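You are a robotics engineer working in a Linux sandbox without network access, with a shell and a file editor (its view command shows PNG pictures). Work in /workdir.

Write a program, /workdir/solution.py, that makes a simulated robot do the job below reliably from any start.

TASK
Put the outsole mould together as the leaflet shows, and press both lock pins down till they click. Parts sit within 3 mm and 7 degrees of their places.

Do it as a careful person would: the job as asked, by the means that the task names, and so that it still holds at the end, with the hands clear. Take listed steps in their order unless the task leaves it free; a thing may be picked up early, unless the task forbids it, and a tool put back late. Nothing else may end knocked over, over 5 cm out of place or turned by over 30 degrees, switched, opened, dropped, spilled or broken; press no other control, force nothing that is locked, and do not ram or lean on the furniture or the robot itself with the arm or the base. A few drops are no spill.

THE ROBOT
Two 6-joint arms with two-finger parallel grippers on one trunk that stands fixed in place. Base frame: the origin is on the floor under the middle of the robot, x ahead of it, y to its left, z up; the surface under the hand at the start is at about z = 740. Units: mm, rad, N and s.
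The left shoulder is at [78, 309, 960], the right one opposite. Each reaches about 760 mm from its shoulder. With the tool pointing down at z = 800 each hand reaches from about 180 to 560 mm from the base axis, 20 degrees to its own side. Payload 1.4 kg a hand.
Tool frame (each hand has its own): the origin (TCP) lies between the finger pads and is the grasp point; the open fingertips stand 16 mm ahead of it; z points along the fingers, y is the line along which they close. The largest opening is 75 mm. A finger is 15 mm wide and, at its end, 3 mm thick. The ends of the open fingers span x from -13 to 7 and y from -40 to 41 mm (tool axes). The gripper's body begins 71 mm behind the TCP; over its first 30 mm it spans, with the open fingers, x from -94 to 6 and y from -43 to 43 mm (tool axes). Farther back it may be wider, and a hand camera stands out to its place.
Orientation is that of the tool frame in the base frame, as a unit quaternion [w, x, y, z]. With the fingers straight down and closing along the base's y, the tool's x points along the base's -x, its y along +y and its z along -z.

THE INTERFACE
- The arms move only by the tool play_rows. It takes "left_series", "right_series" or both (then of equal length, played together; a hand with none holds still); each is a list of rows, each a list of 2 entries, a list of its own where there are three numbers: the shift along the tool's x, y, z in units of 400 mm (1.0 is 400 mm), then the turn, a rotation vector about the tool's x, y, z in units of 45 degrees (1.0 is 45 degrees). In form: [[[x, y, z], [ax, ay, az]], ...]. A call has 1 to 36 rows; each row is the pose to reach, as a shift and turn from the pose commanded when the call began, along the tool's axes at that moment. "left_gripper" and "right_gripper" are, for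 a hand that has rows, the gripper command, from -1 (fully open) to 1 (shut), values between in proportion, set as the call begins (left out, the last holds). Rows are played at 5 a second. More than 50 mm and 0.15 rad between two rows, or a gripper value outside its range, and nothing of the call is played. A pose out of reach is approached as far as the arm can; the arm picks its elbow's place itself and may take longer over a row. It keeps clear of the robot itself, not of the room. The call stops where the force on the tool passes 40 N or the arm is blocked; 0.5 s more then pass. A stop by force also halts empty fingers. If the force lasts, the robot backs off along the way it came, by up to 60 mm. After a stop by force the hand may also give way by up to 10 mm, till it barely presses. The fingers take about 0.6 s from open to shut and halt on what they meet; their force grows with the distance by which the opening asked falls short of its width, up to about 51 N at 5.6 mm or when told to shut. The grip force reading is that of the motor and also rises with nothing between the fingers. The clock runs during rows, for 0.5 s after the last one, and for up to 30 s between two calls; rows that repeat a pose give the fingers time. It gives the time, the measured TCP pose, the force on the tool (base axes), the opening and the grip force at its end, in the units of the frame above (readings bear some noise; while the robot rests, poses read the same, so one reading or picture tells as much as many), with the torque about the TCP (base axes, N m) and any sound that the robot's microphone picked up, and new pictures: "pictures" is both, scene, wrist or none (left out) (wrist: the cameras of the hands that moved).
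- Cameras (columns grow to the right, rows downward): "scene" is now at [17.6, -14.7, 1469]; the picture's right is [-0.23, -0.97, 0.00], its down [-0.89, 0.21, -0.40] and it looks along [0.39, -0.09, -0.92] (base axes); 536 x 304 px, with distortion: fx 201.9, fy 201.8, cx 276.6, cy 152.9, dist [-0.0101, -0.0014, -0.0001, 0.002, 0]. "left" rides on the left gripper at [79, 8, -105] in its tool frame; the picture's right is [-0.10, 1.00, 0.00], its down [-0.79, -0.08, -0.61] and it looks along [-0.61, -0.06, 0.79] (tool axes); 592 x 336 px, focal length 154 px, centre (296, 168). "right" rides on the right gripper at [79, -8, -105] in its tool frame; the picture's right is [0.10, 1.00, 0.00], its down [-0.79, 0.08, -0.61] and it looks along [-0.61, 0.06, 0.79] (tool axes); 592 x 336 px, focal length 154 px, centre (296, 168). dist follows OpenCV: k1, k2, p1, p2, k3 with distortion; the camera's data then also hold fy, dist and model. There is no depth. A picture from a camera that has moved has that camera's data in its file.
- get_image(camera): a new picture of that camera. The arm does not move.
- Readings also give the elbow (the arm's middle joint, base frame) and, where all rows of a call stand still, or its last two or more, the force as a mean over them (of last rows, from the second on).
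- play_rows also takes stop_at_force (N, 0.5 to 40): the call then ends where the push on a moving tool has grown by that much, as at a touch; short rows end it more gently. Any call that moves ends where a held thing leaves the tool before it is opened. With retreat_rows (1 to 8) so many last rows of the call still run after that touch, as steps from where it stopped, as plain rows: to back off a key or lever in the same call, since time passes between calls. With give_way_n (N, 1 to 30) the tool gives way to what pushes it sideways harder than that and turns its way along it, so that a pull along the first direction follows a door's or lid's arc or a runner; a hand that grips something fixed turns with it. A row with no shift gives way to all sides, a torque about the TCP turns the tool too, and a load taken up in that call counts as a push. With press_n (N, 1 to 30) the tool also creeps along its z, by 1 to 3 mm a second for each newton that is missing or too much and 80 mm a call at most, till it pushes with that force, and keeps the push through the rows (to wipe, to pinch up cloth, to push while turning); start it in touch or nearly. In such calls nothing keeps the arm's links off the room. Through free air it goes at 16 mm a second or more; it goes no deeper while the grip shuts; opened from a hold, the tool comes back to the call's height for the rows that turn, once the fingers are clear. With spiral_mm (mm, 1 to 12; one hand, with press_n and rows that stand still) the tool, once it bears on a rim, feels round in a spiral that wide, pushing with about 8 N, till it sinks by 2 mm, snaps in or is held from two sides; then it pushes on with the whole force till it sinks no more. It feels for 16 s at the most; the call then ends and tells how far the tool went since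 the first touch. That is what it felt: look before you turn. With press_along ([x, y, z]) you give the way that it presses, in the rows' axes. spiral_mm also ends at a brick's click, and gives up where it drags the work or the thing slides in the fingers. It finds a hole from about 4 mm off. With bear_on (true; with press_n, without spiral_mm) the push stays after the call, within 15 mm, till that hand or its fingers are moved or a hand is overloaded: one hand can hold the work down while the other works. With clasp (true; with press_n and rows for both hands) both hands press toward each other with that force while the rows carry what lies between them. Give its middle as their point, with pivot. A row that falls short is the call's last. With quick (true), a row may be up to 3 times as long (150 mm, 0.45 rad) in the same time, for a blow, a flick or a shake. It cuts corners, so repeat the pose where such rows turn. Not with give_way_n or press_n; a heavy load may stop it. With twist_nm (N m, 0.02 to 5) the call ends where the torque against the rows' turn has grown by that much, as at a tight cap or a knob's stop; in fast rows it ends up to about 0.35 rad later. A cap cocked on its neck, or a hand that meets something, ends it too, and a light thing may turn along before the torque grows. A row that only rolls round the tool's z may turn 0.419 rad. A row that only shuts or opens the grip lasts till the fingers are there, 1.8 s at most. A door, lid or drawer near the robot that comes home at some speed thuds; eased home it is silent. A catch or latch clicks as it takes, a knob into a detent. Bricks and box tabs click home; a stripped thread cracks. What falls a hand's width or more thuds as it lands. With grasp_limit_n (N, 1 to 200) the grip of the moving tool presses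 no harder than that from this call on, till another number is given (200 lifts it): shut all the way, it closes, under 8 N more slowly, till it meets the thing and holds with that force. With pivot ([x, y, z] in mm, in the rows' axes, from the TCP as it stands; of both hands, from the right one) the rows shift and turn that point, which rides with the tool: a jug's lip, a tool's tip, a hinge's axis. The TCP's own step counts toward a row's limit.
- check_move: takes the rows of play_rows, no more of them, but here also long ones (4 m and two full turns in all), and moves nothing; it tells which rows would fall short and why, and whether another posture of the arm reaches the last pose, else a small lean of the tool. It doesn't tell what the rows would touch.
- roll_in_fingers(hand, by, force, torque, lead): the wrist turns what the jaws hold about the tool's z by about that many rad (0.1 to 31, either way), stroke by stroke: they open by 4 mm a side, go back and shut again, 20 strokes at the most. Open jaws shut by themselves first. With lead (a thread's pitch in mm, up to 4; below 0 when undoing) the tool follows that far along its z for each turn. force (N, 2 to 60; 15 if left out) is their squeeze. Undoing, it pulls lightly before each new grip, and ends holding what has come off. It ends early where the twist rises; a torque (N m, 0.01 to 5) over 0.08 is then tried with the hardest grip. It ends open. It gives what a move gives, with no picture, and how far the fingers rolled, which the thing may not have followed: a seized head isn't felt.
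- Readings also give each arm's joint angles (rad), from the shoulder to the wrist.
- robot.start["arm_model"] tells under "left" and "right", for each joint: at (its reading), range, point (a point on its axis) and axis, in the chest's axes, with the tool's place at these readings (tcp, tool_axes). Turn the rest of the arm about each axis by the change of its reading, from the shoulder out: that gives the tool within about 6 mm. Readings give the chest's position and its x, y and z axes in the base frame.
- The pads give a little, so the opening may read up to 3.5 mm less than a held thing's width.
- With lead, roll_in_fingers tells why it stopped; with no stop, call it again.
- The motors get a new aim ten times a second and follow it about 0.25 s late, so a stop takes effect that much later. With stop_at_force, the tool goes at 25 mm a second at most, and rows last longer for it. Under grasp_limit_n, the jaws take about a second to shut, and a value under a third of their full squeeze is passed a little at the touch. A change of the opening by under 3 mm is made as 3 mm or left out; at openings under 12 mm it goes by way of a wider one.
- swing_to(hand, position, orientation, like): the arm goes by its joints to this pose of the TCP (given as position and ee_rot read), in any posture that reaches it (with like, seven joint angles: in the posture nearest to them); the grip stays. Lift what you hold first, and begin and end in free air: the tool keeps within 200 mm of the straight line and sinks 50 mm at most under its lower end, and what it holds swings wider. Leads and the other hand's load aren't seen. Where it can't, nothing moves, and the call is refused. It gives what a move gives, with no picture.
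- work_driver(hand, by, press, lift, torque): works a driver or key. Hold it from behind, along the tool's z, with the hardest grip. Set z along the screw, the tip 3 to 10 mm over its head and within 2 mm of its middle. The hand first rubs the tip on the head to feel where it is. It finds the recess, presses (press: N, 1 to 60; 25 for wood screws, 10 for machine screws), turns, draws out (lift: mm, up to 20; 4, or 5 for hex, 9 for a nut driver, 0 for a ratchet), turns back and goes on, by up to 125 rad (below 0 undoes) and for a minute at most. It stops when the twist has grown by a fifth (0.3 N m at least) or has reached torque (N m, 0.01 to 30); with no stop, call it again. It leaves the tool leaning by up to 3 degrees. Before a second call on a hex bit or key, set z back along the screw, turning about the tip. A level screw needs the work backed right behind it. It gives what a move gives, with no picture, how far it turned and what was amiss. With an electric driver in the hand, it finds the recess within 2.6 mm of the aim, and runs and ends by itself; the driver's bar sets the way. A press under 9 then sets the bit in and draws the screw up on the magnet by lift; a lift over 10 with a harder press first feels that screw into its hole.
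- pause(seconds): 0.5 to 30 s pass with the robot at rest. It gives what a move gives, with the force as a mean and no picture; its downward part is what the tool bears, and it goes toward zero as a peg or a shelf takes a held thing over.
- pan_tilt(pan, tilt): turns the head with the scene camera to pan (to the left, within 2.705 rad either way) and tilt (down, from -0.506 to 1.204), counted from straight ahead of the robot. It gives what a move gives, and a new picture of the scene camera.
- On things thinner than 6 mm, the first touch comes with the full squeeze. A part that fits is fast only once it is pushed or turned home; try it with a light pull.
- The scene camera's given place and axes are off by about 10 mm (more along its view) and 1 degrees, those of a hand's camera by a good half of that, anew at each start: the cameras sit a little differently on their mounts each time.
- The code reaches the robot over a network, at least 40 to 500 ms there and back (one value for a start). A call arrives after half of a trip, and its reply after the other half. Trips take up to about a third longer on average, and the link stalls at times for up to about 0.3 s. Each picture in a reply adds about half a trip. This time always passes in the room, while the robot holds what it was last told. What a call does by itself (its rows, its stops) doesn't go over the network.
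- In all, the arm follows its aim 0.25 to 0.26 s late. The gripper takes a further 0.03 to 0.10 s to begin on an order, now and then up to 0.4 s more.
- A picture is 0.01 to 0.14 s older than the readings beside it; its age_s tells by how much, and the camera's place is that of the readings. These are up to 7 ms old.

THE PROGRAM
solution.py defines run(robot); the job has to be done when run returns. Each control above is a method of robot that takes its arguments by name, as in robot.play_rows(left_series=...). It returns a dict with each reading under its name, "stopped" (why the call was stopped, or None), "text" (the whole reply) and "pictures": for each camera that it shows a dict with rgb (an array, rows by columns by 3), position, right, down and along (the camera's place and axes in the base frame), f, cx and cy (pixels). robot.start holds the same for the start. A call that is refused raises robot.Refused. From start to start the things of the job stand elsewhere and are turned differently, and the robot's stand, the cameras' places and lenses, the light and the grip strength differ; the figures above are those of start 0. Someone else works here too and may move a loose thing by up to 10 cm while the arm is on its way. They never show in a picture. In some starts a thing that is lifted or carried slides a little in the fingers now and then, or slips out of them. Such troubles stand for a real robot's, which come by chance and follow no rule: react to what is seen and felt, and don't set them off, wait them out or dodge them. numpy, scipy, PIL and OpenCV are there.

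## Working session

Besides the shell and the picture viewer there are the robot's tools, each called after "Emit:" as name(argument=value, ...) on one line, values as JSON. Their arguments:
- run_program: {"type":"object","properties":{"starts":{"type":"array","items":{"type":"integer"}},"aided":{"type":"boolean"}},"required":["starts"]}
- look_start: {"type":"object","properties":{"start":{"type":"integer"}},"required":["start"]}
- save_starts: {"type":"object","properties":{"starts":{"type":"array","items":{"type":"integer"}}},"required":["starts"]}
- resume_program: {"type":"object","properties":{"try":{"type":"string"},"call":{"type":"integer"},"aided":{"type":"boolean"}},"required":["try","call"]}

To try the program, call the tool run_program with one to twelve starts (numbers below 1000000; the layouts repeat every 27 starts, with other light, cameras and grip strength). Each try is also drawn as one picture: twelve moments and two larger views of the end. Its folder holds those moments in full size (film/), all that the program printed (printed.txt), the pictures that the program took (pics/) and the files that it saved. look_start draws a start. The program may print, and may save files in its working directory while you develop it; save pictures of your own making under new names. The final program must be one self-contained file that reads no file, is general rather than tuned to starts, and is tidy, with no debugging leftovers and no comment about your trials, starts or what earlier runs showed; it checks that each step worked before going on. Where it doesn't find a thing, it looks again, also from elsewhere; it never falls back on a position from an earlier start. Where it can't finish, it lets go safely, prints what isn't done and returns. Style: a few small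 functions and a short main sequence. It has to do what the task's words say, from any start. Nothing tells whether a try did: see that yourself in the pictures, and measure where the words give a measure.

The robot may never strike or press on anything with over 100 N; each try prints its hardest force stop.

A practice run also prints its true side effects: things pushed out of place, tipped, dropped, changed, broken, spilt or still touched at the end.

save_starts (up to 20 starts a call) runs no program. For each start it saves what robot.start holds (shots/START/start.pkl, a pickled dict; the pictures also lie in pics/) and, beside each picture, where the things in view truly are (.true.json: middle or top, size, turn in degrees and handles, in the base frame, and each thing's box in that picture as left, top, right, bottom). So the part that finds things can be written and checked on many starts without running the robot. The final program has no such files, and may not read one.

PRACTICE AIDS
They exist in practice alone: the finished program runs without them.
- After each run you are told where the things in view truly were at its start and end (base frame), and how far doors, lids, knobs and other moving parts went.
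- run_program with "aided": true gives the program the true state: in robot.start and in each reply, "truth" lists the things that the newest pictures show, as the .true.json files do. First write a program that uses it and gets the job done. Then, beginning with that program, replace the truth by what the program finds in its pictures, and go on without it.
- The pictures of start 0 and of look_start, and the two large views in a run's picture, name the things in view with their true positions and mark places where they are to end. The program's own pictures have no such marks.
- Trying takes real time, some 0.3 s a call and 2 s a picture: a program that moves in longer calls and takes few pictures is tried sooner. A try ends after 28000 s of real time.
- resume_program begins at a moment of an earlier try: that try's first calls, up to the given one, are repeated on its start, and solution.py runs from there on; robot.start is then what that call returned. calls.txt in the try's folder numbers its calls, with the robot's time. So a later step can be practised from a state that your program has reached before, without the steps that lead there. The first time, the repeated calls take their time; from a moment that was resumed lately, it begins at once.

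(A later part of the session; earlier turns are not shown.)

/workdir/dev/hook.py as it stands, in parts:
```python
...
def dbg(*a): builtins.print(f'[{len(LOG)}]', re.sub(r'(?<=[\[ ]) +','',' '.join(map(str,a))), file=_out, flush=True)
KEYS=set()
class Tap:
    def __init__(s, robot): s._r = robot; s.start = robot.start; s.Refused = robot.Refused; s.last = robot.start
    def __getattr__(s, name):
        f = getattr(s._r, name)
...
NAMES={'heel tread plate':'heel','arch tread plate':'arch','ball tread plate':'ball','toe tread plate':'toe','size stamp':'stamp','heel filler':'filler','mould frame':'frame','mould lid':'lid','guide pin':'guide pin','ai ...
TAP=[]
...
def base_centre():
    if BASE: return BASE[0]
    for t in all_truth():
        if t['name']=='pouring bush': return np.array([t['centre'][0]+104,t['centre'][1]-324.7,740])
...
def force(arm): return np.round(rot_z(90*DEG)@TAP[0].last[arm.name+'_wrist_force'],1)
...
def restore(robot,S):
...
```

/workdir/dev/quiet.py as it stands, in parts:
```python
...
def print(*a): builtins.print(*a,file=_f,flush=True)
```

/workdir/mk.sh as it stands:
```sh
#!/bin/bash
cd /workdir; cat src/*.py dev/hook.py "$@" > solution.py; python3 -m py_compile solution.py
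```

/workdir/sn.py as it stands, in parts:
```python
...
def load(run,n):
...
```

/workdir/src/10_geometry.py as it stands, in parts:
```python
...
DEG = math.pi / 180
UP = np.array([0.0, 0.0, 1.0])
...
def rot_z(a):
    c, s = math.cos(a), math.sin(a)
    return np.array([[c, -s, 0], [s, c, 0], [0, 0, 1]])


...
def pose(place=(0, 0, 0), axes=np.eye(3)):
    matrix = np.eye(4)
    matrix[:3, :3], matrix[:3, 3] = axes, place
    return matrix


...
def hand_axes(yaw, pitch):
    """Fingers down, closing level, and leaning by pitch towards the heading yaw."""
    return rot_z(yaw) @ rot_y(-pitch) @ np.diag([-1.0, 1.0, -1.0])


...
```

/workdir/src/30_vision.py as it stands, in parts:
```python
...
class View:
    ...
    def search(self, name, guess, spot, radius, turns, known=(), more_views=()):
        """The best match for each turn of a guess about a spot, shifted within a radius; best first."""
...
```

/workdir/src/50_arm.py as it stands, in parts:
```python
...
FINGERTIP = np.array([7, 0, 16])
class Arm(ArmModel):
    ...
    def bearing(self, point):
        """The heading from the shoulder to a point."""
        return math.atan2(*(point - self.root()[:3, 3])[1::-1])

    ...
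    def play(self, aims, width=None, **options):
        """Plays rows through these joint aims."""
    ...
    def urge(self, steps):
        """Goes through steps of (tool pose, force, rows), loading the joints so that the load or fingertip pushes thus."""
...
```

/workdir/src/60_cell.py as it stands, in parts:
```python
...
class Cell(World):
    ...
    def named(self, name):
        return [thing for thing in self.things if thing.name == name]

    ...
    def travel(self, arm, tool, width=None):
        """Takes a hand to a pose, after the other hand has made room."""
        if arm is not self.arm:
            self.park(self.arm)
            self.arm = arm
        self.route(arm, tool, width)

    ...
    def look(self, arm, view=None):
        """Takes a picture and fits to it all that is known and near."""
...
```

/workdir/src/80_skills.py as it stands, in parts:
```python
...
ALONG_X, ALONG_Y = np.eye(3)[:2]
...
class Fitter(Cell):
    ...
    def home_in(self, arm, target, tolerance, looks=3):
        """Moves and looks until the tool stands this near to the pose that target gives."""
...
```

Emit:
run_program(starts=[4,0,2,7], aided=true)

```text
start 4: the program ran to its end; ended at 1773 s after 766 calls; force stops 0; side effects: none; picture: runs/050_start4/film.png
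truly, at the start (base frame, mm): heel tread plate middle [415.0, -357.0, 752.0], turned -169.0 degrees; arch tread plate middle [408.0, -504.0, 747.0], turned -107.0 degrees; ball tread plate middle [498.0, -383.0, 747.0], turned 69.0 degrees; toe tread plate middle [644.0, -88.0, 747.0], turned 155.0 degrees; size stamp middle [397.0, -456.0, 750.0], turned -171.0 degrees; heel filler middle [335.0, -435.0, 745.0], turned -66.0 degrees; mould frame middle [383.0, -53.0, 751.0], turned -51.0 degrees; mould lid middle [475.0, 140.0, 755.0], turned -3.0 degrees; guide pin middle [617.0, 235.0, 782.0], turned -90.0 degrees; air vent middle [403.0, 235.0, 776.0], turned -90.0 degrees; guide pin middle [577.0, 235.0, 782.0], turned -90.0 degrees; air vent middle [369.0, 235.0, 776.0], turned -90.0 degrees; pouring bush middle [443.0, 235.0, 779.0], turned -90.0 degrees; lock pin middle [508.0, 276.0, 750.0], turned 67.0 degrees; lock pin middle [771.0, 185.0, 750.0], turned 44.0 degrees; yellow sandal middle [427.0, 495.0, 760.0], turned -5.0 degrees
truly, at the end (base frame, mm): mould frame middle [547.0, -90.0, 779.0], turned -90.0 degrees; mould lid middle [548.0, -90.0, 805.0], turned -90.0 degrees; guide pin middle [548.0, 4.0, 780.0], turned -124.0 degrees; air vent middle [544.0, -121.0, 808.0], turned 79.0 degrees; guide pin middle [547.0, -184.0, 780.0], turned -124.0 degrees; air vent middle [650.0, -82.0, 747.0], turned 2.0 degrees; pouring bush middle [549.0, -54.0, 803.0], turned -105.0 degrees; lock pin middle [508.0, 276.0, 750.0], turned 67.0 degrees; lock pin middle [771.0, 185.0, 750.0], turned 44.0 degrees; yellow sandal middle [427.0, 495.0, 760.0], turned -5.0 degrees; shoe box right lid wing middle [381.0, 673.0, 741.0], turned to 0.0 degrees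 (shut 90.0, open 0.0); shoe box lid flap middle [502.0, 580.0, 741.0], turned to 0.0 degrees (shut 90.0, open 0.0); buckle pack middle [577.0, 495.0, 751.0], turned -82.0 degrees; shoe box lid middle [502.0, 676.0, 741.0], turned to 0.0 degrees (shut 90.0, open 0.0)
truly, parts that move: shoe box right lid wing turns from 90 (shut) to 0 (open) degrees: 0 at the start, 0 to 0 on the way, 0 at the end; shoe box lid flap turns from 90 (shut) to 0 (open) degrees: 0 at the start, 0 to 0 on the way, 0 at the end; shoe box lid turns from 90 (shut) to 0 (open) degrees: 0 at the start, 0 to 0 on the way, 0 at the end
Not finished, as the lock pin is not in its place. Not in place: lock pin, lock pin. Lock pins not pressed home: 2.

start 0: the program ran to its end; ended at 3455 s after 1389 calls; force stops 0; side effects: none; picture: runs/050_start0/film.png
truly, at the start (base frame, mm): heel tread plate middle [619.0, -313.0, 752.0], turned -77.0 degrees; arch tread plate middle [495.0, -296.0, 747.0], turned 5.0 degrees; ball tread plate middle [365.0, -392.0, 747.0], turned -114.0 degrees; toe tread plate middle [539.0, -408.0, 747.0], turned -25.0 degrees; heel filler middle [350.0, -244.0, 745.0], turned -94.0 degrees; mould frame middle [404.0, -57.0, 751.0], turned -77.0 degrees; mould lid middle [491.0, 147.0, 755.0], turned 2.0 degrees; guide pin middle [617.0, 235.0, 782.0], turned -90.0 degrees; air vent middle [403.0, 235.0, 776.0], turned -90.0 degrees; guide pin middle [577.0, 235.0, 782.0], turned -90.0 degrees; air vent middle [369.0, 235.0, 776.0], turned -90.0 degrees; pouring bush middle [443.0, 235.0, 779.0], turned -90.0 degrees; lock pin middle [763.0, 113.0, 750.0], turned -56.0 degrees; lock pin middle [678.0, 110.0, 750.0], turned -117.0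 degrees; yellow sandal middle [427.0, 495.0, 760.0], turned -5.0 degrees; shoe box right lid wing middle [381.0, 673.0, 741.0], turned to 0.0 degrees (shut 90.0, open 0.0)
truly, at the end (base frame, mm): heel tread plate middle [547.0, -37.0, 775.0], turned -90.0 degrees; heel filler middle [547.0, -36.0, 783.0], turned -79.0 degrees; mould frame middle [547.0, -90.0, 779.0], turned -90.0 degrees; mould lid middle [542.0, -91.0, 815.0], turned -87.0 degrees; pouring bush middle [443.0, 235.0, 779.0], turned -90.0 degrees; lock pin middle [763.0, 113.0, 750.0], turned -56.0 degrees; lock pin middle [678.0, 110.0, 750.0], turned -117.0 degrees; yellow sandal middle [427.0, 495.0, 760.0], turned -5.0 degrees; shoe box right lid wing middle [381.0, 673.0, 741.0], turned to 0.0 degrees (shut 90.0, open 0.0); shoe box lid flap middle [502.0, 580.0, 741.0], turned to 0.0 degrees (shut 90.0, open 0.0); buckle pack middle [577.0, 495.0, 751.0], turned -82.0 degrees; shoe box lid middle [502.0, 676.0, 741.0], turned to 0.0 degrees (shut 90.0, open 0.0)
truly, parts that move: shoe box right lid wing turns from 90 (shut) to 0 (open) degrees: 0 at the start, 0 to 0 on the way, 0 at the end; shoe box lid flap turns from 90 (shut) to 0 (open) degrees: 0 at the start, 0 to 0 on the way, 0 at the end; shoe box lid turns from 90 (shut) to 0 (open) degrees: 0 at the start, 0 to 0 on the way, 0 at the end; shoe box right back ear turns from 90 (shut) to 0 (open) degrees: 0 at the start, 0 to 0 on the way, 0 at the end; shoe box left lid wing turns from 90 (shut) to 0 (open) degrees: 0 at the start, 0 to 0 on the way, 0 at the end
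Not finished, as the lid is not in its place. Not in place: lid, vent, vent, bush, lock pin, lock pin. Lock pins not pressed home: 2.

start 2: the program ran to its end; ended at 3297 s after 1357 calls; force stops 0; side effects: none; picture: runs/050_start2/film.png
truly, at the start (base frame, mm): heel tread plate middle [327.0, -238.0, 752.0], turned 88.0 degrees; arch tread plate middle [425.0, -214.0, 747.0], turned -75.0 degrees; ball tread plate middle [515.0, -224.0, 747.0], turned 112.0 degrees; toe tread plate middle [489.0, -101.0, 747.0], turned -133.0 degrees; size stamp middle [595.0, -74.0, 750.0], turned 149.0 degrees; heel filler middle [609.0, -196.0, 745.0], turned -7.0 degrees; mould frame middle [377.0, 0.0, 751.0], turned 79.0 degrees; mould lid middle [478.0, 348.0, 755.0], turned 1.0 degrees; guide pin middle [567.0, 435.0, 782.0], turned -90.0 degrees; air vent middle [353.0, 435.0, 776.0], turned -90.0 degrees; air vent middle [319.0, 435.0, 776.0], turned -90.0 degrees; pouring bush middle [393.0, 435.0, 779.0], turned -90.0 degrees; lock pin middle [274.0, 246.0, 750.0], turned 136.0 degrees; lock pin middle [550.0, 280.0, 750.0], turned 58.0 degrees; mould leaflet middle [731.0, 49.0, 873.0], turned -90.0 degrees
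truly, at the end (base frame, mm): toe tread plate middle [497.0, 51.0, 770.0], turned -88.0 degrees; mould frame middle [496.0, 110.0, 779.0], turned -90.0 degrees; mould lid middle [495.0, 111.0, 805.0], turned -90.0 degrees; air vent middle [577.0, 39.0, 746.0], turned -31.0 degrees; guide pin middle [496.0, 16.0, 780.0], turned -124.0 degrees; pouring bush middle [495.0, 147.0, 803.0], turned -119.0 degrees; lock pin middle [495.0, -8.0, 806.0], turned 123.0 degrees; lock pin middle [495.0, 231.0, 811.0], turned 174.0 degrees; yellow sandal middle [377.0, 695.0, 760.0], turned -5.0 degrees; buckle pack middle [527.0, 695.0, 751.0], turned -82.0 degrees
truly, parts that move: shoe box lid turns from 90 (shut) to 0 (open) degrees: 0 at the start, 0 to 0 on the way, 0 at the end; shoe box left lid wing turns from 90 (shut) to 0 (open) degrees: 0 at the start, 0 to 0 on the way, 0 at the end; shoe box lid flap turns from 90 (shut) to 0 (open) degrees: 0 at the start, 0 to 0 on the way, 0 at the end; shoe box left back ear turns from 90 (shut) to 0 (open) degrees: 0 at the start, 0 to 0 on the way, 0 at the end; shoe box back wall turns from 90 (shut) to 0 (open) degrees: -0 at the start, -0 to -0 on the way, -0 at the end; shoe box right back ear turns from 90 (shut) to 0 (open) degrees: 0 at the start, 0 to 0 on the way, 0 at the end; shoe box right lid wing turns from 90 (shut) to 0 (open) degrees: 0 at the start, 0 to 0 on the way, 0 at the end
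Not finished, as the vent is not in its place. Not in place: vent. Lock pins not pressed home: 2.

start 7: the program ran to its end; ended at 1492 s after 669 calls; force stops 0; side effects: none; picture: runs/050_start7/film.png
truly, at the start (base frame, mm): heel tread plate middle [669.0, -284.0, 752.0], turned 30.0 degrees; arch tread plate middle [520.0, -224.0, 747.0], turned 39.0 degrees; ball tread plate middle [259.0, -228.0, 747.0], turned 128.0 degrees; toe tread plate middle [436.0, -351.0, 747.0], turned 121.0 degrees; size stamp middle [424.0, -213.0, 750.0], turned 156.0 degrees; heel filler middle [331.0, -248.0, 745.0], turned 0.0 degrees; mould frame middle [290.0, 19.0, 751.0], turned 66.0 degrees; mould lid middle [375.0, 240.0, 755.0], turned 2.0 degrees; guide pin middle [517.0, 335.0, 782.0], turned -90.0 degrees; air vent middle [303.0, 335.0, 776.0], turned -90.0 degrees; guide pin middle [477.0, 335.0, 782.0], turned -90.0 degrees; air vent middle [269.0, 335.0, 776.0], turned -90.0 degrees; pouring bush middle [343.0, 335.0, 779.0], turned -90.0 degrees; lock pin middle [406.0, 454.0, 750.0], turned -96.0 degrees; lock pin middle [553.0, 418.0, 750.0], turned -57.0 degrees; mould leaflet middle [654.0, 56.0, 873.0], turned -86.0 degrees
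truly, at the end (base frame, mm): heel tread plate middle [447.0, 62.0, 775.0], turned -89.0 degrees; arch tread plate middle [448.0, 21.0, 770.0], turned -89.0 degrees; ball tread plate middle [447.0, -14.0, 770.0], turned -89.0 degrees; toe tread plate middle [447.0, -48.0, 770.0], turned -90.0 degrees; heel filler middle [447.0, 63.0, 783.0], turned 32.0 degrees; mould frame middle [290.0, 19.0, 751.0], turned 66.0 degrees; mould lid middle [375.0, 240.0, 755.0], turned 2.0 degrees; guide pin middle [262.0, 159.0, 745.0], turned -114.0 degrees; air vent middle [303.0, 335.0, 776.0], turned -90.0 degrees; guide pin middle [447.0, -84.0, 780.0], turned -135.0 degrees; air vent middle [269.0, 335.0, 776.0], turned -90.0 degrees; pouring bush middle [343.0, 335.0, 779.0], turned -90.0 degrees; lock pin middle [406.0, 454.0, 750.0], turned -96.0 degrees; lock pin middle [553.0, 418.0, 750.0], turned -57.0 degrees; yellow sandal middle [327.0, 595.0, 760.0], turned -5.0 degrees; buckle pack middle [477.0, 595.0, 751.0], turned -82.0 degrees
truly, parts that move: shoe box lid flap turns from 90 (shut) to 0 (open) degrees: 0 at the start, 0 to 0 on the way, 0 at the end; shoe box right lid wing turns from 90 (shut) to 0 (open) degrees: 0 at the start, 0 to 0 on the way, 0 at the end; shoe box back wall turns from 90 (shut) to 0 (open) degrees: -0 at the start, -0 to -0 on the way, -0 at the end; shoe box left lid wing turns from 90 (shut) to 0 (open) degrees: 0 at the start, 0 to 0 on the way, 0 at the end; shoe box lid turns from 90 (shut) to 0 (open) degrees: 0 at the start, 0 to 0 on the way, 0 at the end
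Not finished, as the guide pin is not in its place. Not in place: guide pin, frame, lid, vent, vent, bush, lock pin, lock pin. Lock pins not pressed home: 2.
```

```bash
cd /workdir; python3 an.py 050_start4 050_start0 050_start2 050_start7
```

```text
## 050_start4

59:0 stamp lc10w11p-5/-5>T <67 the stamp is not where it was> rc4w11p25/25 ok | 145:1 arch rc4w37p25/25 ok | 179:2 heel rc9w43p35/35 slid@197 ok | 214:3 ball rc10w59p-10/-10 ok | 247:4 toe rc25w32p40/40>T rc10w57p25/25 ok | 304:5 filler rc5w24p30/30 x@331 ok | 350:6 guide pin lc10w10p35/35 <353 the guide pin is not where it was> lc10w10p35/35 ok rc5w10p35/35 ok | 419:7 guide pin lc5w10p35/35 ok | 448:8 frame rc8w7p20/20 ok | 489:9 lid rc9w36p45/45 x@520 x@532 x@544 ok | 568:10 vent rc8w13p45/45 ok | 596:11 vent lc6w13p35/35 ok | 627:12 bush lc6w24p40/40 ok | 662:13 lock pin DRAG@666 <666 no hand can reach the lock pin> DRAG@681 <681 no hand can reach the lock pin> DRAG@688 <688 no hand can reach the lock pin> DRAG@699 <699 no hand can reach the lock pin> DRAG@706 <706 no hand can reach the lock pin> DRAG@713 <713 no hand can reach the lock pin> DRAG@733 <733 no hand can reach the lock pin> DRAG@759 <759 no hand can reach the lock pin> <762 the lock pin is not in its place>
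## 050_start0

361:0 stamp rc5w11p35/35 ok | 393:1 arch rc7w37p25/25 ok | 431:2 heel rc16w45p30/30>T lc10w43p40/40 ok | 490:3 ball rc9w60p25/25 ok | 528:4 toe rc17w57p15/15>T rc10w57p-15/-15 x@579 x@592 slid@596 x@604 ok | 622:5 filler rc5w24p30/30 ok | 657:6 guide pin lc10w10p55/55 ok | 693:7 guide pin lc4w10p30/30 ok | 725:8 frame rc8w7p25/25 ok | 762:9 lid lc12w13p50/50 x@798 x@815 <829 something is in the way of the left hand> lc12w13p50/50 ok UNSEATED@884 rc5w36p29/25 <887 the lid is not where it was> <982 the lid is not to be found> <1077 the lid is not to be found> <1172 the lid is not to be found> <1274 the lid is not to be found> <1382 the lid is not to be found> <1385 the lid is not in its place>
## 050_start2

57:0 stamp lc6w11p40/40 ok | 93:1 arch rc10w37p50/50 ok UNSEATED@137 lc3w37p11/15 ok UNSEATED@167 lc3w37p10/10 ok | 199:2 heel rc10w45p0/0>T lc6w43p-5/-5 ok | 258:3 ball rc12w59p40/40 ok | 292:4 toe rc11w57p40/40 ok | 330:5 filler rc8w24p50/50 slid@352 ok | 373:6 guide pin lc3w10p20/20 ok | 407:7 guide pin lc3w10p20/20 ok | 439:8 frame lc7w60p0/0 ok | 479:9 lid lc4w12p15/15 ok | 521:10 vent lc4w13p20/20 ok | 550:11 vent lc3w13p5/5 ok | 578:12 bush lc2w24p10/11 ok | 606:13 lock pin lc15w7p10/10>T lc8w20p-35/55 slid@665 G(94,-0,40)t0 L(121,-0,36)t3  | 782:14 lock pin lc11w20p-25/66 <871 the lock pin does not go in> slid@878 lc11w20p-25/66 slid@900 slid@902 G(-94,0,40)t0 V(-66,1,60)t0y-122 L(-118,1,41)t2  | 954:mend UNSEATED@956 UNSEATED@958 | 958:10 vent DRAG@962 DRAG@979 DRAG@990 DRAG@1011 DRAG@1055 rc7w13p30/31 <1182 the right arm fell short: out of reach> rc7w13p30/31 <1211 the vent is not where it was> DRAG@1344 <1353 the vent is not in its place>
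## 050_start7

46:0 stamp rc3w11p20/20 ok | 81:1 arch rc11w37p10/10 ok | 117:2 heel rc16w43p45/45>T lc5w43p10/10 x@169 x@181 x@193 x@205 x@217 x@229 <230 the heel does not go in> lc5w43p10/10 ok | 274:3 ball rc7w59p10/10 x@306 ok | 323:4 toe rc8w57p10/10 ok | 358:5 filler rc4w24p25/25 ok | 390:6 guide pin lc4w10p30/30 ok | 421:7 guide pin lc2w10p15/15 <424 the guide pin is not where it was> lc2w10p15/15 <429 the guide pin is not where it was> lc2w10p15/15 <434 the guide pin is not where it was> lc2w10p15/15 ok UNSEATED@470 lc2w10p10/10 x@500 x@512 x@529 x@540 x@553 slid@557 x@572 <573 the guide pin does not go in> lc6w10p-35/-35 <599 the guide pin is not between the fingers> rc4w10p30/30 <639 the guide pin is not where it was> lc6w10p-35/-35 <662 the guide pin is not between the fingers> <665 the guide pin is not in its place>
```

```bash
cd /workdir && cat lg.sh; W=210 ./lg.sh 050_start4 627 700
```

```text
#!/bin/bash
# lg.sh run from to [pattern to drop]
awk -v a=$2 -v b=$3 -F'[][]' '$2>=a && $2<=b' /workdir/runs/$1/out.txt | grep -vE "${4:-glide err}" | sed -E 's/ leads \[.*//; s/ (lid|rac|fra|ven|bus|gui|loc)[0-9]+\b/&/g' | cut -c1-${W:-190}
[627] look r [-72. 14. 117.] inn [1.7 1.1 0.5] bas83 rac65 ven60 ven51 gui80 fra0 lid45 q3 -0.3 | 
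[627] == seated True vent [-66.7 -0.7 51.8] yaw 59.8 up [1.2 0.8] true err [0.2 -0.6 1.8] yaw -16 tilt 0
[627] ===== done vent [-66.6 -0.6 50.9] yaw 0.3 up [-0.1 -0.4] true err [0.1 -0.7 0.9] yaw -16 tilt 0
[627] ===== 12 bush t 1390.6
[627] == plan bush [-326. -105. 26.9] yaw 90.0 up [-0.2 0.1] true err [-1.3 -1. 0.9] yaw 0 tilt 0 | l c6.1 w24 p40/40 y75/60 o36 tilt-0.00 -> bush [-36. -0. 51.] 0.0s
[630] look l [-330. -112. 88.] inn [-0.1 0. -0.3] bas56 rac60 bus88 fra0 loc71 lid51 q3 0.8 | 
[632] look l [-328. -111. 71.] inn [-0.4 0.5 -0.4] bas65 rac54 bus77 fra3 loc71 lid50 q3 0.8 | 
[636] look l [-328. -110. 55.] inn [0.5 0.5 -0.3] bas57 rac62 bus74 fra2 loc57 lid42 q3 0.8 | 
[638]  grip 0 moved [-0.1 -1.6 -1. ] w 22.7 T [-327.6 -111.9 54.1]
[639] look l [-328. -112. 55.] inn [-0.2 0.3 0.4] bas58 rac68 bus78 fra2 loc50 lid40 q3 0.8 | bush [-326. -104.8 27.2] up [0.1 0.2] yaw 75.0 err [-1.3 -0.7 1.2]
[641] look l [-328. -112. 83.] inn [0.1 -0.8 -1.1] bas55 rac63 bus78 fra8 loc71 lid46 q3 0.8 | bush [-326.1 -105.5 56. ] up [0.3 0.8] yaw 74.8 err [-1.3 -1.3 1. ]
[641] == feel bush [-0.5 -0.9] 12 0 goal [-36.4 -0.4 50.8]
[643] look l [-38. -5. 116.] inn [1. -0.7 0.8] bas45 ven54 ven39 bus56 gui77 gui49 fra0 lid46 q3 -0.1 | bush [-31.8 6. 90.9] up [-5.8 -10.7] yaw 60.1 err [-0.4 -2.5 1.6]
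[646] look l [-38. -6. 96.] inn [0.7 0. -0.3] bas43 ven38 ven45 bus67 gui36 gui74 fra1 lid47 q3 -0.1 | bush [-32.3 5.4 70.8] up [-5.7 -10.7] yaw 60.1 err [0.1 -2. 1.5]
[650] look l [-39. -6. 86.] inn [0.7 0.2 0.7] bas50 ven46 ven44 bus69 gui22 gui62 fra1 lid53 q3 -0.1 | bush [-32.2 5.3 61.1] up [-6. -10.8] yaw 60.0 err [0.1 -1.2 1.8]
[651]  urge lag [0.1 -0.9 -4. ] [-0. -0.2 -0.2] F [1.3 0.6 1.7] bush [-37.9 -4.1 53.5] up [-6.1 -10.7] yaw 60.2 err [-0.6 -2.5 0.2] 
[652]  urge lag [-1.1 -4.1 -1.6] [-0.5 0.8 -0.2] F [-3.8 -4.3 5. ] bush [-38.1 -4.8 51.8] up [0.8 0.1] yaw 60.1 err [-0.2 -2.8 0.8] 
[653]  urge lag [-0.5 -3.7 3.3] [-0.4 0.6 0. ] F [-2.5 -3.4 7.4] bush [-37.4 -4.3 52.2] up [0.5 -0. ] yaw 60.3 err [0.4 -2.3 1.2] 
[654]  urge lag [0.9 -1.1 2.8] [-0.3 0.3 -0.3] F [-4.4 -6.3 4.4] bush [-35.8 -1.7 51.9] up [0.3 -0.1] yaw 60.1 err [0.9 -2.7 0.9] 
[656] look l [-41. -7. 79.] inn [-2. 0.2 -1.8] bas45 ven0 ven0 bus73 gui58 gui88 fra20 lid36 q3 -0.4 | bush [-37.2 -0.7 52.2] up [0.2 -0.3] yaw 60.3 err [-1.4 -1.8 1.2]
[656] == sunk True [-0.6 -0.3 1.2] true err [-1.4 -1.8 1.2] yaw -15 tilt 4
[657]  grip 30.7 moved [-0.8 -1.1 -1.9] w 30.6 T [-41.5 -8.2 77.6]
[660] look l [-41. -8. 106.] inn [0.2 -0.2 0.3] bas48 ven0 ven0 bus79 gui100 gui81 fra9 lid38 q3 -0.5 | 
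[662] look l [-34. 4. 124.] inn [0.6 -0.1 0.4] bas43 ven0 ven0 bus81 gui69 gui81 fra4 lid31 q3 -0.3 | 
[662] == seated True bush [-37.4 -1.1 51.9] yaw 60.4 up [2. 2.4] true err [-1.3 -2.6 1.9] yaw -15 tilt 0
[662] ===== done bush [-36. 0.7 51.1] yaw -0.3 up [0.1 -0.7] true err [-0.3 -1.5 1.1] yaw -15 tilt 0
[662] ===== 13 lock pin t 1463.1
[664] look l [-295. 123. 112.] inn [-2.4 0.8 1.2] bas72 rac74 q3 -0.3 | 
[666] look l [-275. 149. 106.] inn [0.6 -0.8 -1. ] rac53 q3 -0.6 | 
[666]  recognise [-256. 254. 0.] lock pin@-42:0.66 lock pin@-102:0.33 lock pin@155:0.31 -> lock pin [-297.9 204.1 10.1] yaw 50.0 up [36.8 43.9] true err [-3.2 3.8 0. ] yaw 134 tilt 90
[666] == no plan lock pin [-298.3 206.6 10.1] yaw -133.7 up [41.1 39.9] true err [-1.4 4.2 0. ] yaw 134 tilt 90
[666] == drag lock pin [-298.3 206.6 10.1] yaw -133.7 up [41.1 39.9] true err [-1.4 4.2 0. ] yaw 134 tilt 90
[666] TROUBLE no hand can reach the lock pin
[666] == recover 74.9
[671] look l [-296. 71. 169.] inn [0.3 -1.5 2.4] bas59 rac81 ven0 gui80 fra10 lid44 q3 -0.4 | 
[673] look l [-365. 102. 140.] inn [-2. 0.4 -0.4] bas47 rac79 fra21 lid36 q3 -0.4 | 
[676] look r [481. 17. 69.] inn [-0.7 0.9 -0.7] q3 -0.2 | 
[678] look r [478. -14. 89.] inn [-0.1 -0.2 -0.2] bas64 q3 -0.2 | 
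[681] look l [-211. 74. 138.] inn [1.8 0.1 -1.5] bas53 rac69 q3 -0.4 | 
[681]  recognise [-263. 252. 0.] lock pin@-46:0.82 lock pin@80:0.56 lock pin@126:0.33 -> lock pin [-300.9 204.3 10.1] yaw 50.0 up [36.8 43.9] true err [-6.3 4.1 0. ] yaw 134 tilt 90
[681] == no plan lock pin [-300.9 207.7 10.1] yaw -141.0 up [41.7 39.3] true err [-3.6 5. 0.1] yaw 134 tilt 90
[681] == drag lock pin [-300.9 207.7 10.1] yaw -141.0 up [41.7 39.3] true err [-3.6 5. 0.1] yaw 134 tilt 90
[681] TROUBLE no hand can reach the lock pin
[681] == recover 74.9
[686] look l [-294. 122. 108.] inn [-0.9 0.2 -0.1] bas74 rac76 q3 -0.3 | 
[688] look l [-288. 76. 140.] inn [0.4 -1.5 0.4] bas63 rac68 fra16 lid35 q3 -0.1 | 
[688]  recognise [-256. 253. 0.] lock pin@-48:0.82 lock pin@-92:0.31 lock pin@117:0.30 -> lock pin [-298.7 203.1 10.1] yaw 50.0 up [36.8 43.9] true err [-4.1 2.9 0. ] yaw 134 tilt 90
[688] == no plan lock pin [-298.7 206.4 10.1] yaw -136.6 up [41.5 39.5] true err [-1.5 3.7 0.1] yaw 134 tilt 90
[688] == drag lock pin [-298.7 206.4 10.1] yaw -136.6 up [41.5 39.5] true err [-1.5 3.7 0.1] yaw 134 tilt 90
[688] TROUBLE no hand can reach the lock pin
[688] == recover 74.9
[693] look l [-245. 126. 106.] inn [1.1 0.7 -0.9] rac69 q3 -0.6 | 
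[695] look l [-368. 105. 140.] inn [-2.4 -0.3 1.1] bas50 rac77 fra19 lid38 q3 -0.4 | 
[697] look l [-298. 74. 170.] inn [2.6 -0.1 0.3] bas60 rac82 ven0 gui75 fra12 lid43 q3 -0.4 | 
[699] look l [-215. 76. 136.] inn [-0.5 0.3 -0.7] bas50 rac69 q3 -0.4 | 
[699]  recognise [-263. 252. 0.] lock pin@-45:0.79 lock pin@-63:0.59 lock pin@-70:0.32 -> lock pin [-300.5 204.4 10.1] yaw 50.0 up [36.8 43.9] true err [-5.8 4.1 0. ] yaw 134 tilt 90
[699] == no plan lock pin [-300.6 207.8 10.1] yaw -141.5 up [41.5 39.5] true err [-3.5 5.2 0.1] yaw 134 tilt 90
[699] == drag lock pin [-300.6 207.8 10.1] yaw -141.5 up [41.5 39.5] true err [-3.5 5.2 0.1] yaw 134 tilt 90
[699] TROUBLE no hand can reach the lock pin
[699] == recover 74.9
```

View /workdir/runs/050_start4/film.png

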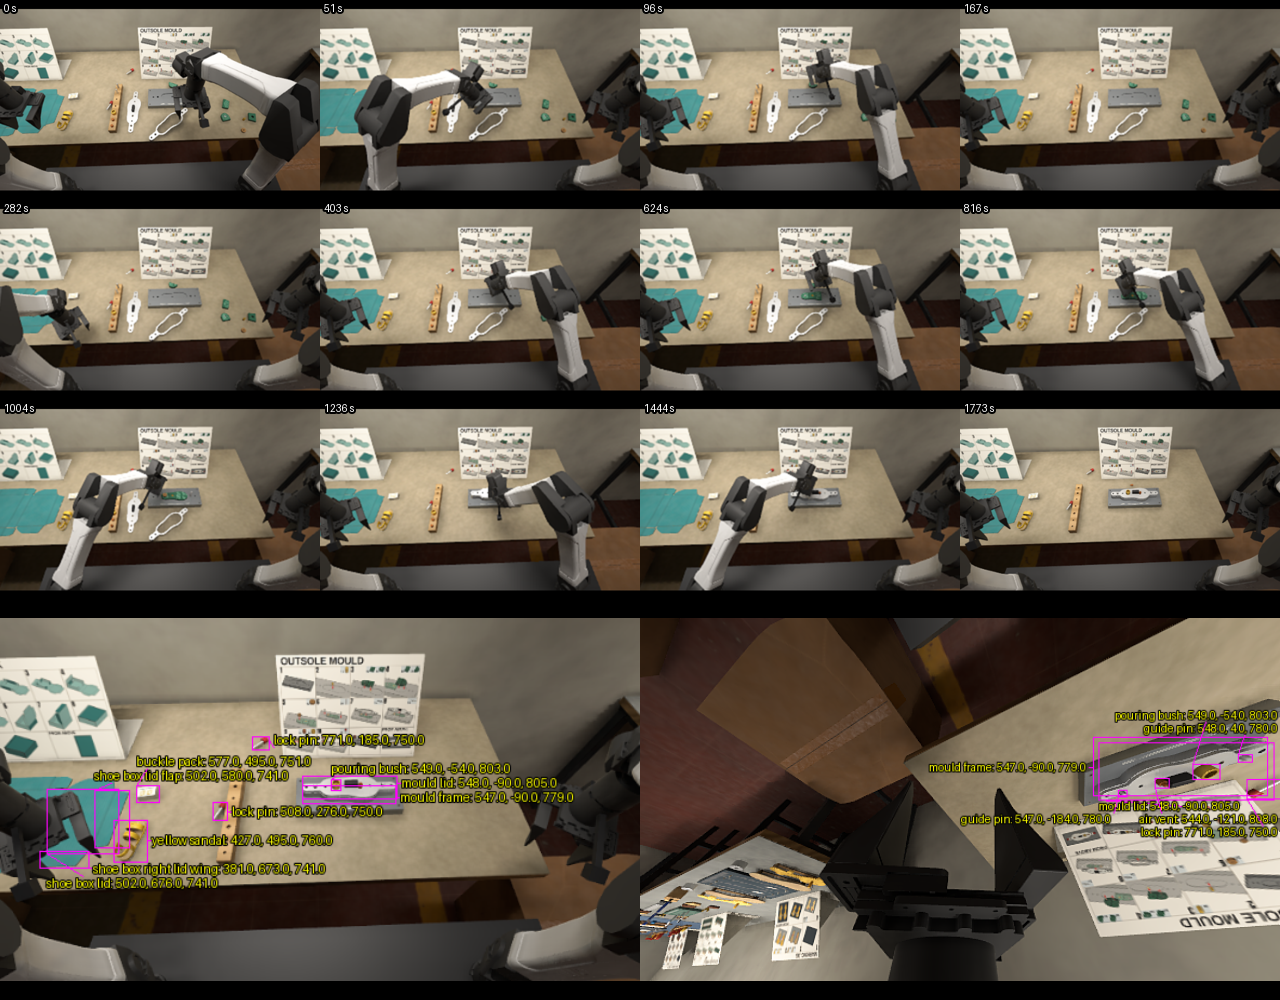

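```bash
cd /workdir && cat > tl.py <<'E'
# tl.py run from to names : true places call by call (mould frame)
import sys,pickle,numpy as np,re
run,a,b=sys.argv[1],int(sys.argv[2]),int(sys.argv[3]); pat=sys.argv[4]
st,LOG=pickle.load(open(f'runs/{run}/log.pkl','rb'))
def th(o):
    t=o.get('truth') or []
    return t['things'] if isinstance(t,dict) else t
B=None
for o in [st]+[l[2] for l in LOG]:
    for t in th(o):
        if t['name']=='pouring bush' and B is None: B=np.array([t['centre'][0]+104,t['centre'][1]-324.7,740])
if B is None or len(sys.argv)>5:
    B=[v[1]['base'] for v in pickle.load(open(f'runs/{run}/check.pkl','rb')).values()][0]
for i in range(a,min(b,len(LOG))+1):
    n,kw,o=LOG[i-1]; s=''
    for t in th(o):
        if re.search(pat,t['name']):
            p=t['centre']-B; s+=f" {t['name'].split()[-1][:3] if 'pin' not in t['name'] and 'plate' not in t['name'] else t['name'][:3]}({-p[1]:.0f},{p[0]:.0f},{p[2]:.0f})y{t['yaw']+90:.0f}t{t['tilt']}"
    h='left' if 'left_series' in kw or kw.get('hand')=='left' else 'right'
    f=o.get(h+'_wrist_force',[0,0,0])
    print(i,n[:5],h[0],len(kw.get(h+'_series',[])),f"F({-f[1]:.0f},{f[0]:.0f},{f[2]:.0f})",o.get('heard') or '',s)
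E
python3 tl.py 050_start4 646 660 'vent|lid$|bush|frame'
```

```text
646 play_ l 1 F(-0,1,-0)   fra(0,-1,39)y1t0 lid(-1,-1,65)y1t0 ven(56,1,60)y-44t0 ven(-67,0,60)y-16t0 bus(-34,5,82)y-15t13
647 play_ l 3 F(0,1,2)   fra(0,-1,39)y1t0 lid(-1,-1,65)y1t0 ven(56,1,60)y-44t0 ven(-67,0,60)y-16t0 bus(-33,6,75)y-15t13
648 play_ l 2 F(0,-0,1)   fra(0,-1,39)y1t0 lid(-1,-1,65)y1t0 ven(56,1,60)y-44t0 ven(-67,0,60)y-16t0 bus(-33,5,74)y-15t13
649 play_ l 2 F(0,1,1)   fra(0,-1,39)y1t0 lid(-1,-1,65)y1t0 ven(56,1,60)y-44t0 ven(-67,0,60)y-16t0 bus(-34,4,72)y-15t13
650 play_ l 1 F(1,1,-0)   fra(0,-1,39)y1t0 lid(-1,-1,65)y1t0 ven(56,1,60)y-44t0 ven(-67,0,60)y-16t0 bus(-34,4,72)y-15t13
651 play_ l 17 F(1,1,2)   fra(-1,-1,39)y0t0 lid(-2,-1,65)y0t0 ven(29,-5,68)y170t180 ven(-9,135,7)y-88t90 bus(-39,-4,66)y-15t17
652 play_ l 9 F(-4,-4,5)   fra(-1,-1,39)y0t0 lid(-2,-1,65)y0t0 ven(29,-5,68)y170t180 ven(-8,103,7)y92t90 bus(-38,-2,64)y-15t4
653 play_ l 7 F(-2,-3,7)   fra(-1,-1,39)y0t0 lid(-2,-1,65)y0t0 ven(29,-5,68)y170t180 ven(-8,103,7)y92t90 bus(-38,-2,64)y-15t4
654 play_ l 21 F(-4,-6,4)   fra(0,0,39)y0t0 lid(0,1,65)y0t0 ven(31,-3,68)y169t180 ven(-8,103,7)y92t90 bus(-37,1,64)y-15t4
655 swing l 0 F(-3,-5,-0)   fra(0,0,39)y0t0 lid(0,1,65)y0t0 ven(31,-3,68)y169t180 ven(-8,103,7)y92t90 bus(-36,1,64)y-15t4
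656 play_ l 1 F(2,1,1)   fra(0,0,39)y0t0 lid(0,1,65)y0t0 ven(31,-3,68)y169t180 ven(-8,103,7)y92t90 bus(-36,1,64)y-15t4
657 play_ l 5 F(0,0,0)   fra(0,0,39)y0t0 lid(0,1,65)y0t0 ven(31,-3,68)y169t180 ven(-8,103,7)y92t90 bus(-36,2,63)y-15t0
658 play_ l 5 F(-0,0,-2)   fra(0,0,39)y0t0 lid(0,1,65)y0t0 ven(31,-3,68)y169t180 ven(-8,103,7)y92t90 bus(-36,2,63)y-15t0
659 swing l 0 F(1,2,-0)   fra(0,0,39)y0t0 lid(0,1,65)y0t0 ven(31,-3,68)y169t180 ven(-8,103,7)y92t90 bus(-36,2,63)y-15t0
660 play_ l 1 F(0,0,-0)   fra(0,0,39)y0t0 lid(0,1,65)y0t0 ven(31,-3,68)y169t180 ven(-8,103,7)y92t90 bus(-36,2,63)y-15t0
```

```bash
cd /workdir && python3 tl.py 050_start2 600 960 'vent|mould lid' | awk '{k=$0; sub(/^[0-9]+ [a-z_]+ [lr] [0-9]+ F\([^)]*\)/,"",k); if(k!=p) print; p=k}' | cut -c1-150 | head -120
```

```text
600 play_ l 1 F(1,0,1)   lid(-1,-3,65)y0t0 ven(57,-3,60)y-60t0 ven(-67,-3,60)y-45t0
601 play_ l 5 F(2,-0,0)   lid(2,-1,65)y0t0 ven(86,107,7)y251t90 ven(-64,-1,60)y-33t0
649 play_ r 1 F(0,0,2)   lid(2,-1,65)y0t0 ven(86,107,7)y251t90
651 swing l 0 F(0,0,0)  
652 play_ r 1 F(0,0,2)   lid(2,-1,65)y0t0 ven(86,107,7)y251t90
703 swing l 0 F(0,0,0)  
704 play_ l 2 F(0,-1,-3)   lid(2,-1,65)y0t0 ven(86,107,7)y251t90
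739 swing l 0 F(0,0,0)  
740 play_ l 2 F(0,-0,-3)   lid(2,-1,65)y0t0 ven(86,107,7)y251t90
773 play_ l 11 F(0,2,4)   lid(1,-1,65)y0t0 ven(86,107,7)y251t90
784 play_ l 1 F(1,1,2)   lid(1,-1,65)y0t0 ven(86,107,7)y251t90 ven(-65,-1,60)y-33t0
789 play_ l 1 F(-0,-1,2)   lid(1,-1,65)y0t0 ven(86,107,7)y251t90
806 play_ l 1 F(-0,0,1)   lid(1,-1,65)y0t0 ven(86,107,7)y251t90 ven(-65,-1,60)y-33t0
808 play_ r 1 F(-1,1,2)   lid(1,-1,65)y0t0 ven(-65,-1,60)y-33t0
819 play_ l 9 F(0,-0,3)   lid(0,0,65)y0t0 ven(-65,1,60)y-34t0
828 play_ l 9 F(-1,-1,5)   lid(0,0,65)y-1t0 ven(-65,2,60)y-34t0
846 play_ l 9 F(-1,-5,4)   lid(1,1,65)y-1t0 ven(-65,2,60)y-34t0
848 play_ l 2 F(0,0,-4)   lid(0,0,65)y-1t0 ven(-65,2,60)y-34t0
869 play_ l 9 F(1,-3,6)   lid(1,0,65)y-1t0 ven(-65,2,60)y-34t0
917 play_ l 2 F(2,1,2)   lid(0,0,65)y-1t0 ven(-65,2,60)y-34t0
918 play_ l 2 F(1,0,-0)   lid(0,0,65)y0t0 ven(-65,1,60)y-34t0
921 play_ l 2 F(1,1,-2)   lid(0,0,65)y0t0 ven(-65,0,60)y-34t0
926 play_ l 2 F(-1,-2,-4)   lid(0,-1,65)y0t0 ven(-65,-1,60)y-33t0
936 play_ l 2 F(1,-0,2)   lid(0,-1,65)y0t0 ven(-65,0,60)y-33t0
939 play_ l 2 F(-0,-1,-3)   lid(0,-1,65)y0t0 ven(-65,-1,60)y-33t0
945 play_ l 11 F(-0,-1,8)   lid(0,0,65)y0t0 ven(-66,1,60)y-32t0
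954 play_ l 1 F(1,0,2)   lid(0,0,65)y0t0 ven(86,107,7)y251t90 ven(-66,1,60)y-32t0
```

```bash
cd /workdir && cat res.py res2.py; python3 tl.py 050_start2 590 603 'vent|lid$|bush|frame|guide' | cut -c1-200; W=200 ./lg.sh 050_start2 590 606
```

```text
# res.py run key [seats expr] : builds solution.py that resumes at a check point
import pickle,sys,base64,zlib,os,numpy as np
run,key=sys.argv[1],eval(sys.argv[2]); n,S=pickle.load(open(f'/workdir/runs/{run}/check.pkl','rb'))[key]
if S.get('base') is None:
    st,L=pickle.load(open(f'/workdir/runs/{run}/log.pkl','rb'))
    for o in [st]+[l[2] for l in L]:
        t=o.get('truth') or []
        b=[x for x in (t['things'] if isinstance(t,dict) else t) if x['name']=='pouring bush']
        if b: S['base']=np.array([b[0]['centre'][0]+104,b[0]['centre'][1]-324.7,740]); break
body=sys.argv[3] if len(sys.argv)>3 else '[c.fit(s) for s in SEATS if s not in c.fitted]; c.park(c.arm)'
open('/workdir/dev/res.py','w').write(f"import base64,zlib\ndef main(robot):\n    c=restore(robot,pickle.loads(zlib.decompress(base64.b64decode({base64.b64encode(zlib.compress(pickle.dumps(S)))!r}))))\n    {body}\n")
os.system('/workdir/mk.sh '+os.environ.get('X','')+' dev/res.py'); L=range(int(open(f'/workdir/runs/{run}/out.txt').read().split('\n[')[-1].split(']')[0])) if not os.path.exists(f'/workdir/runs/{run}/log.pkl') else pickle.load(open(f'/workdir/runs/{run}/log.pkl','rb'))[1]
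print('resume',run,'at call',len(open(f'/workdir/runs/{run}/calls.txt').readlines())-len(L)+n)
# res2.py run key exp.py : builds solution.py with STATE of a check point and an experiment file defining main
import pickle,sys,base64,zlib,os,numpy as np
run,key=sys.argv[1],eval(sys.argv[2]); n,S=pickle.load(open(f'/workdir/runs/{run}/check.pkl','rb'))[key]
st,L=pickle.load(open(f'/workdir/runs/{run}/log.pkl','rb'))
if S.get('base') is None:
    for o in [st]+[l[2] for l in L]:
        t=o.get('truth') or []
        b=[x for x in (t['things'] if isinstance(t,dict) else t) if x['name']=='pouring bush']
        if b: S['base']=np.array([b[0]['centre'][0]+104,b[0]['centre'][1]-324.7,740]); break
open('/workdir/dev/res.py','w').write(f"import base64,zlib\nSTATE=pickle.loads(zlib.decompress(base64.b64decode({base64.b64encode(zlib.compress(pickle.dumps(S)))!r})))\n")
os.system('/workdir/mk.sh dev/res.py '+' '.join(sys.argv[3:]))
print('resume',run,'at call',len(open(f'/workdir/runs/{run}/calls.txt').readlines())-len(L)+n)
590 play_ l 20 F(-0,0,2)   fra(0,-1,39)y0t0 lid(-1,-3,65)y0t0 gui(-94,-1,40)y-34t3 ven(57,-3,60)y-60t0 gui(94,-1,40)y-34t3 ven(-67,-3,60)y-45t0 bus(-34,1,101)y-30t13
591 play_ l 1 F(-0,2,1)   fra(0,-1,39)y0t0 lid(-1,-3,65)y0t0 gui(-94,-1,40)y-34t3 ven(57,-3,60)y-60t0 gui(94,-1,40)y-34t3 ven(-67,-3,60)y-45t0 bus(-34,1,101)y-30t13
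592 play_ l 4 F(0,0,2)   fra(0,-1,39)y0t0 lid(-1,-3,65)y0t0 gui(-94,-1,40)y-34t3 ven(57,-3,60)y-60t0 gui(94,-1,40)y-34t3 ven(-67,-3,60)y-45t0 bus(-34,1,85)y-30t13
593 swing l 0 F(-0,-0,-1)   fra(0,-1,39)y0t0 lid(-1,-3,65)y0t0 gui(-94,-1,40)y-34t3 ven(57,-3,60)y-60t0 gui(94,-1,40)y-34t3 ven(-67,-3,60)y-45t0 bus(-34,1,85)y-30t13
594 play_ l 1 F(0,0,-0)   fra(0,-1,39)y0t0 lid(-1,-3,65)y0t0 gui(-94,-1,40)y-34t3 ven(57,-3,60)y-60t0 gui(94,-1,40)y-34t3 ven(-67,-3,60)y-45t0 bus(-34,1,85)y-30t13
595 play_ l 3 F(1,-0,1)   fra(0,-1,39)y0t0 lid(-1,-3,65)y0t0 gui(-94,-1,40)y-34t3 ven(57,-3,60)y-60t0 gui(94,-1,40)y-34t3 ven(-67,-3,60)y-45t0 bus(-36,2,74)y-30t12
596 play_ l 1 F(1,-0,1)   fra(0,-1,39)y0t0 lid(-1,-3,65)y0t0 gui(-94,-1,40)y-34t3 ven(57,-3,60)y-60t0 gui(94,-1,40)y-34t3 ven(-67,-3,60)y-45t0 bus(-36,2,74)y-30t12
597 play_ l 17 F(2,7,0)   fra(0,-1,39)y0t0 lid(-1,-3,65)y0t0 gui(-94,-1,40)y-34t3 ven(57,-3,60)y-60t0 gui(94,-1,40)y-34t3 ven(-67,-3,60)y-45t0 bus(-37,-4,66)y-30t13
598 play_ l 9 F(-0,1,4)   fra(0,-1,39)y0t0 lid(-1,-3,65)y0t0 gui(-94,-1,40)y-34t3 ven(57,-3,60)y-60t0 gui(94,-1,40)y-34t3 ven(-67,-3,60)y-45t0 bus(-37,-3,63)y-31t1
599 swing l 0 F(-1,-2,0)   fra(0,-1,39)y0t0 lid(-1,-3,65)y0t0 gui(-94,-1,40)y-34t3 ven(57,-3,60)y-60t0 gui(94,-1,40)y-34t3 ven(-67,-3,60)y-45t0 bus(-37,-3,63)y-30t1
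600 play_ l 1 F(1,0,1)   fra(0,-1,39)y0t0 lid(-1,-3,65)y0t0 gui(-94,-1,40)y-34t3 ven(57,-3,60)y-60t0 gui(94,-1,40)y-34t3 ven(-67,-3,60)y-45t0 bus(-37,-3,63)y-30t1
601 play_ l 5 F(2,-0,0)   fra(1,-1,39)y0t0 lid(2,-1,65)y0t0 gui(-93,0,40)y-34t3 ven(86,107,7)y251t90 gui(95,-1,40)y-35t3 ven(-64,-1,60)y-33t0 bus(-34,-1,63)y-29t0
602 play_ l 5 F(0,-1,-3)   fra(1,-1,39)y0t0 lid(2,-1,65)y0t0 gui(-93,0,40)y-34t3 ven(86,107,7)y251t90 gui(95,-1,40)y-34t3 ven(-64,-1,60)y-33t0 bus(-34,-1,63)y-31t0
603 swing l 0 F(-0,-3,0)   fra(1,-1,39)y0t0 lid(2,-1,65)y0t0 gui(-93,0,40)y-34t3 ven(86,107,7)y251t90 gui(95,-1,40)y-34t3 ven(-64,-1,60)y-33t0 bus(-34,-1,63)y-31t0
[591] look l [-34. -6. 114.] inn [0.3 0.2 -0.2] bas81 rac77 ven85 ven87 bus97 gui54 gui49 loc83 lid48 q3 0.0 | bush [-33.7 3.8 88.7] up [0. -12.8] yaw 90.0 err [0. -0.1 0.4]
[594] look l [-34. -6. 99.] inn [0.3 0.1 -0.1] bas80 rac78 ven86 ven81 bus93 gui45 gui51 loc80 lid56 q3 0.0 | bush [-34.2 3.8 73.4] up [0.1 -12.5] yaw 90.0 err [-0.5 -0. 1.1]
[596] look l [-36. -5. 87.] inn [0.3 0.2 0.3] bas83 rac78 ven86 ven80 bus97 gui31 gui65 loc63 lid59 q3 0.1 | bush [-36.2 4.8 61.5] up [0.1 -12.4] yaw 90.1 err [-0.5 -0. 0.2]
[597]  urge lag [0.9 2.1 -4.1] [-0.1 -0.4 0. ] F [1.7 6.7 0. ] bush [-35.5 -3.5 53.1] up [-0.2 -12.4] yaw 90.2 err [1.1 -2.3 -0.2] 
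[598]  urge lag [0.7 -0.9 -2.6] [-0.2 0.2 -0.1] F [-0.4 1.3 3.7] bush [-36. -3.4 50.6] up [0.5 -0.4] yaw 90.0 err [0.8 -0.5 0.6] 
[600] look l [-37. -7. 78.] inn [-0.6 -0. -0.3] bas84 rac80 ven86 ven89 bus94 gui34 gui53 loc82 lid46 q3 -0.2 | bush [-37. -2.8 51. ] up [0.6 -0.4] yaw 90.0 err [-0.2 0.1 1. ]
[600] == sunk True [-0.4 -0.4 0.2] true err [-0.2 0.1 1. ] yaw -30 tilt 1
[601]  grip 30.6 moved [-0.2 0.1 -0. ] w 30.8 T [-37. -7. 78.1]
[604] look l [-40. -8. 106.] inn [-2.5 0.4 -0.5] bas62 rac83 ven80 ven0 bus85 gui71 gui82 loc75 lid46 q3 -0.3 | 
[606] look l [-28. 25. 119.] inn [0.9 -0.4 0.8] bas72 ven71 ven0 bus89 gui42 gui58 loc79 fra12 lid54 q3 -0.2 | 
[606] == seated True bush [-36.6 -1.5 51. ] yaw 89.9 up [-0.9 0.4] true err [-3.1 -0.4 1. ] yaw -31 tilt 0
[606] ===== done bush [-36.2 -1.2 50.7] yaw 0.1 up [0.2 -0.8] true err [-2.4 -0.4 0.7] yaw -31 tilt 0
[606] ===== 13 lock pin t 1319.2
```

```bash
cd /workdir && cat > dev/e13.py <<'E'
def tr():
    t=TAP[0].last.get('truth') or []; B=base_centre(); s=''; V=[]
    for x in (t['things'] if isinstance(t,dict) else t):
        n=NAMES.get(x['name']); p=rot_z(90*DEG)@(x['centre']-B)
        if n in('vent','guide pin','lid','frame'):
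            s+=f"{n[0].upper()}({p[0]:.0f},{p[1]:.0f},{p[2]:.0f})"+(f"y{x['yaw']+90:.0f}" if n!='guide pin' else '')+(f"t{x['tilt']} " if x['tilt'] else ' ')
            if n=='vent': V.append(x['tilt']<20 and abs(p[2]-60)<3)
    return s,V
def main(robot):
    c=restore(robot,STATE); arm=c.arms[1]; lid=c.named('lid')[0]
    axes=hand_axes(arm.bearing(np.zeros(3)),45*DEG)
    def tool(d): return pose(np.array([4,0,80.])+d-axes@FINGERTIP,axes)
    c.travel(arm,tool(25*UP),0); c.look(arm); c.home_in(arm,lambda:tool(5*UP),1)
    arm.play([arm.aim],pictures='both')
    arm.urge([(tool(0*UP),-4*UP,5)])
    rng=np.random.default_rng(SEED)
    for k in range(60):
        way=rot_z(rng.uniform(0,6.3))@ALONG_X
        arm.urge([(arm.tool(),-4*UP,1),(tool(4*way),-4*UP+FORCE*way,6)])
        s,V=tr(); dbg('@',k,np.round(way[:2],1),force(arm),np.round(arm.tool()[:3,3]-tool(0*UP)[:3,3]),s)
        if not any(V): break
SEED=1;FORCE=2.5
E
python3 res2.py 050_start4 12 dev/e13.py
```

```text
resume 050_start4 at call 627
```

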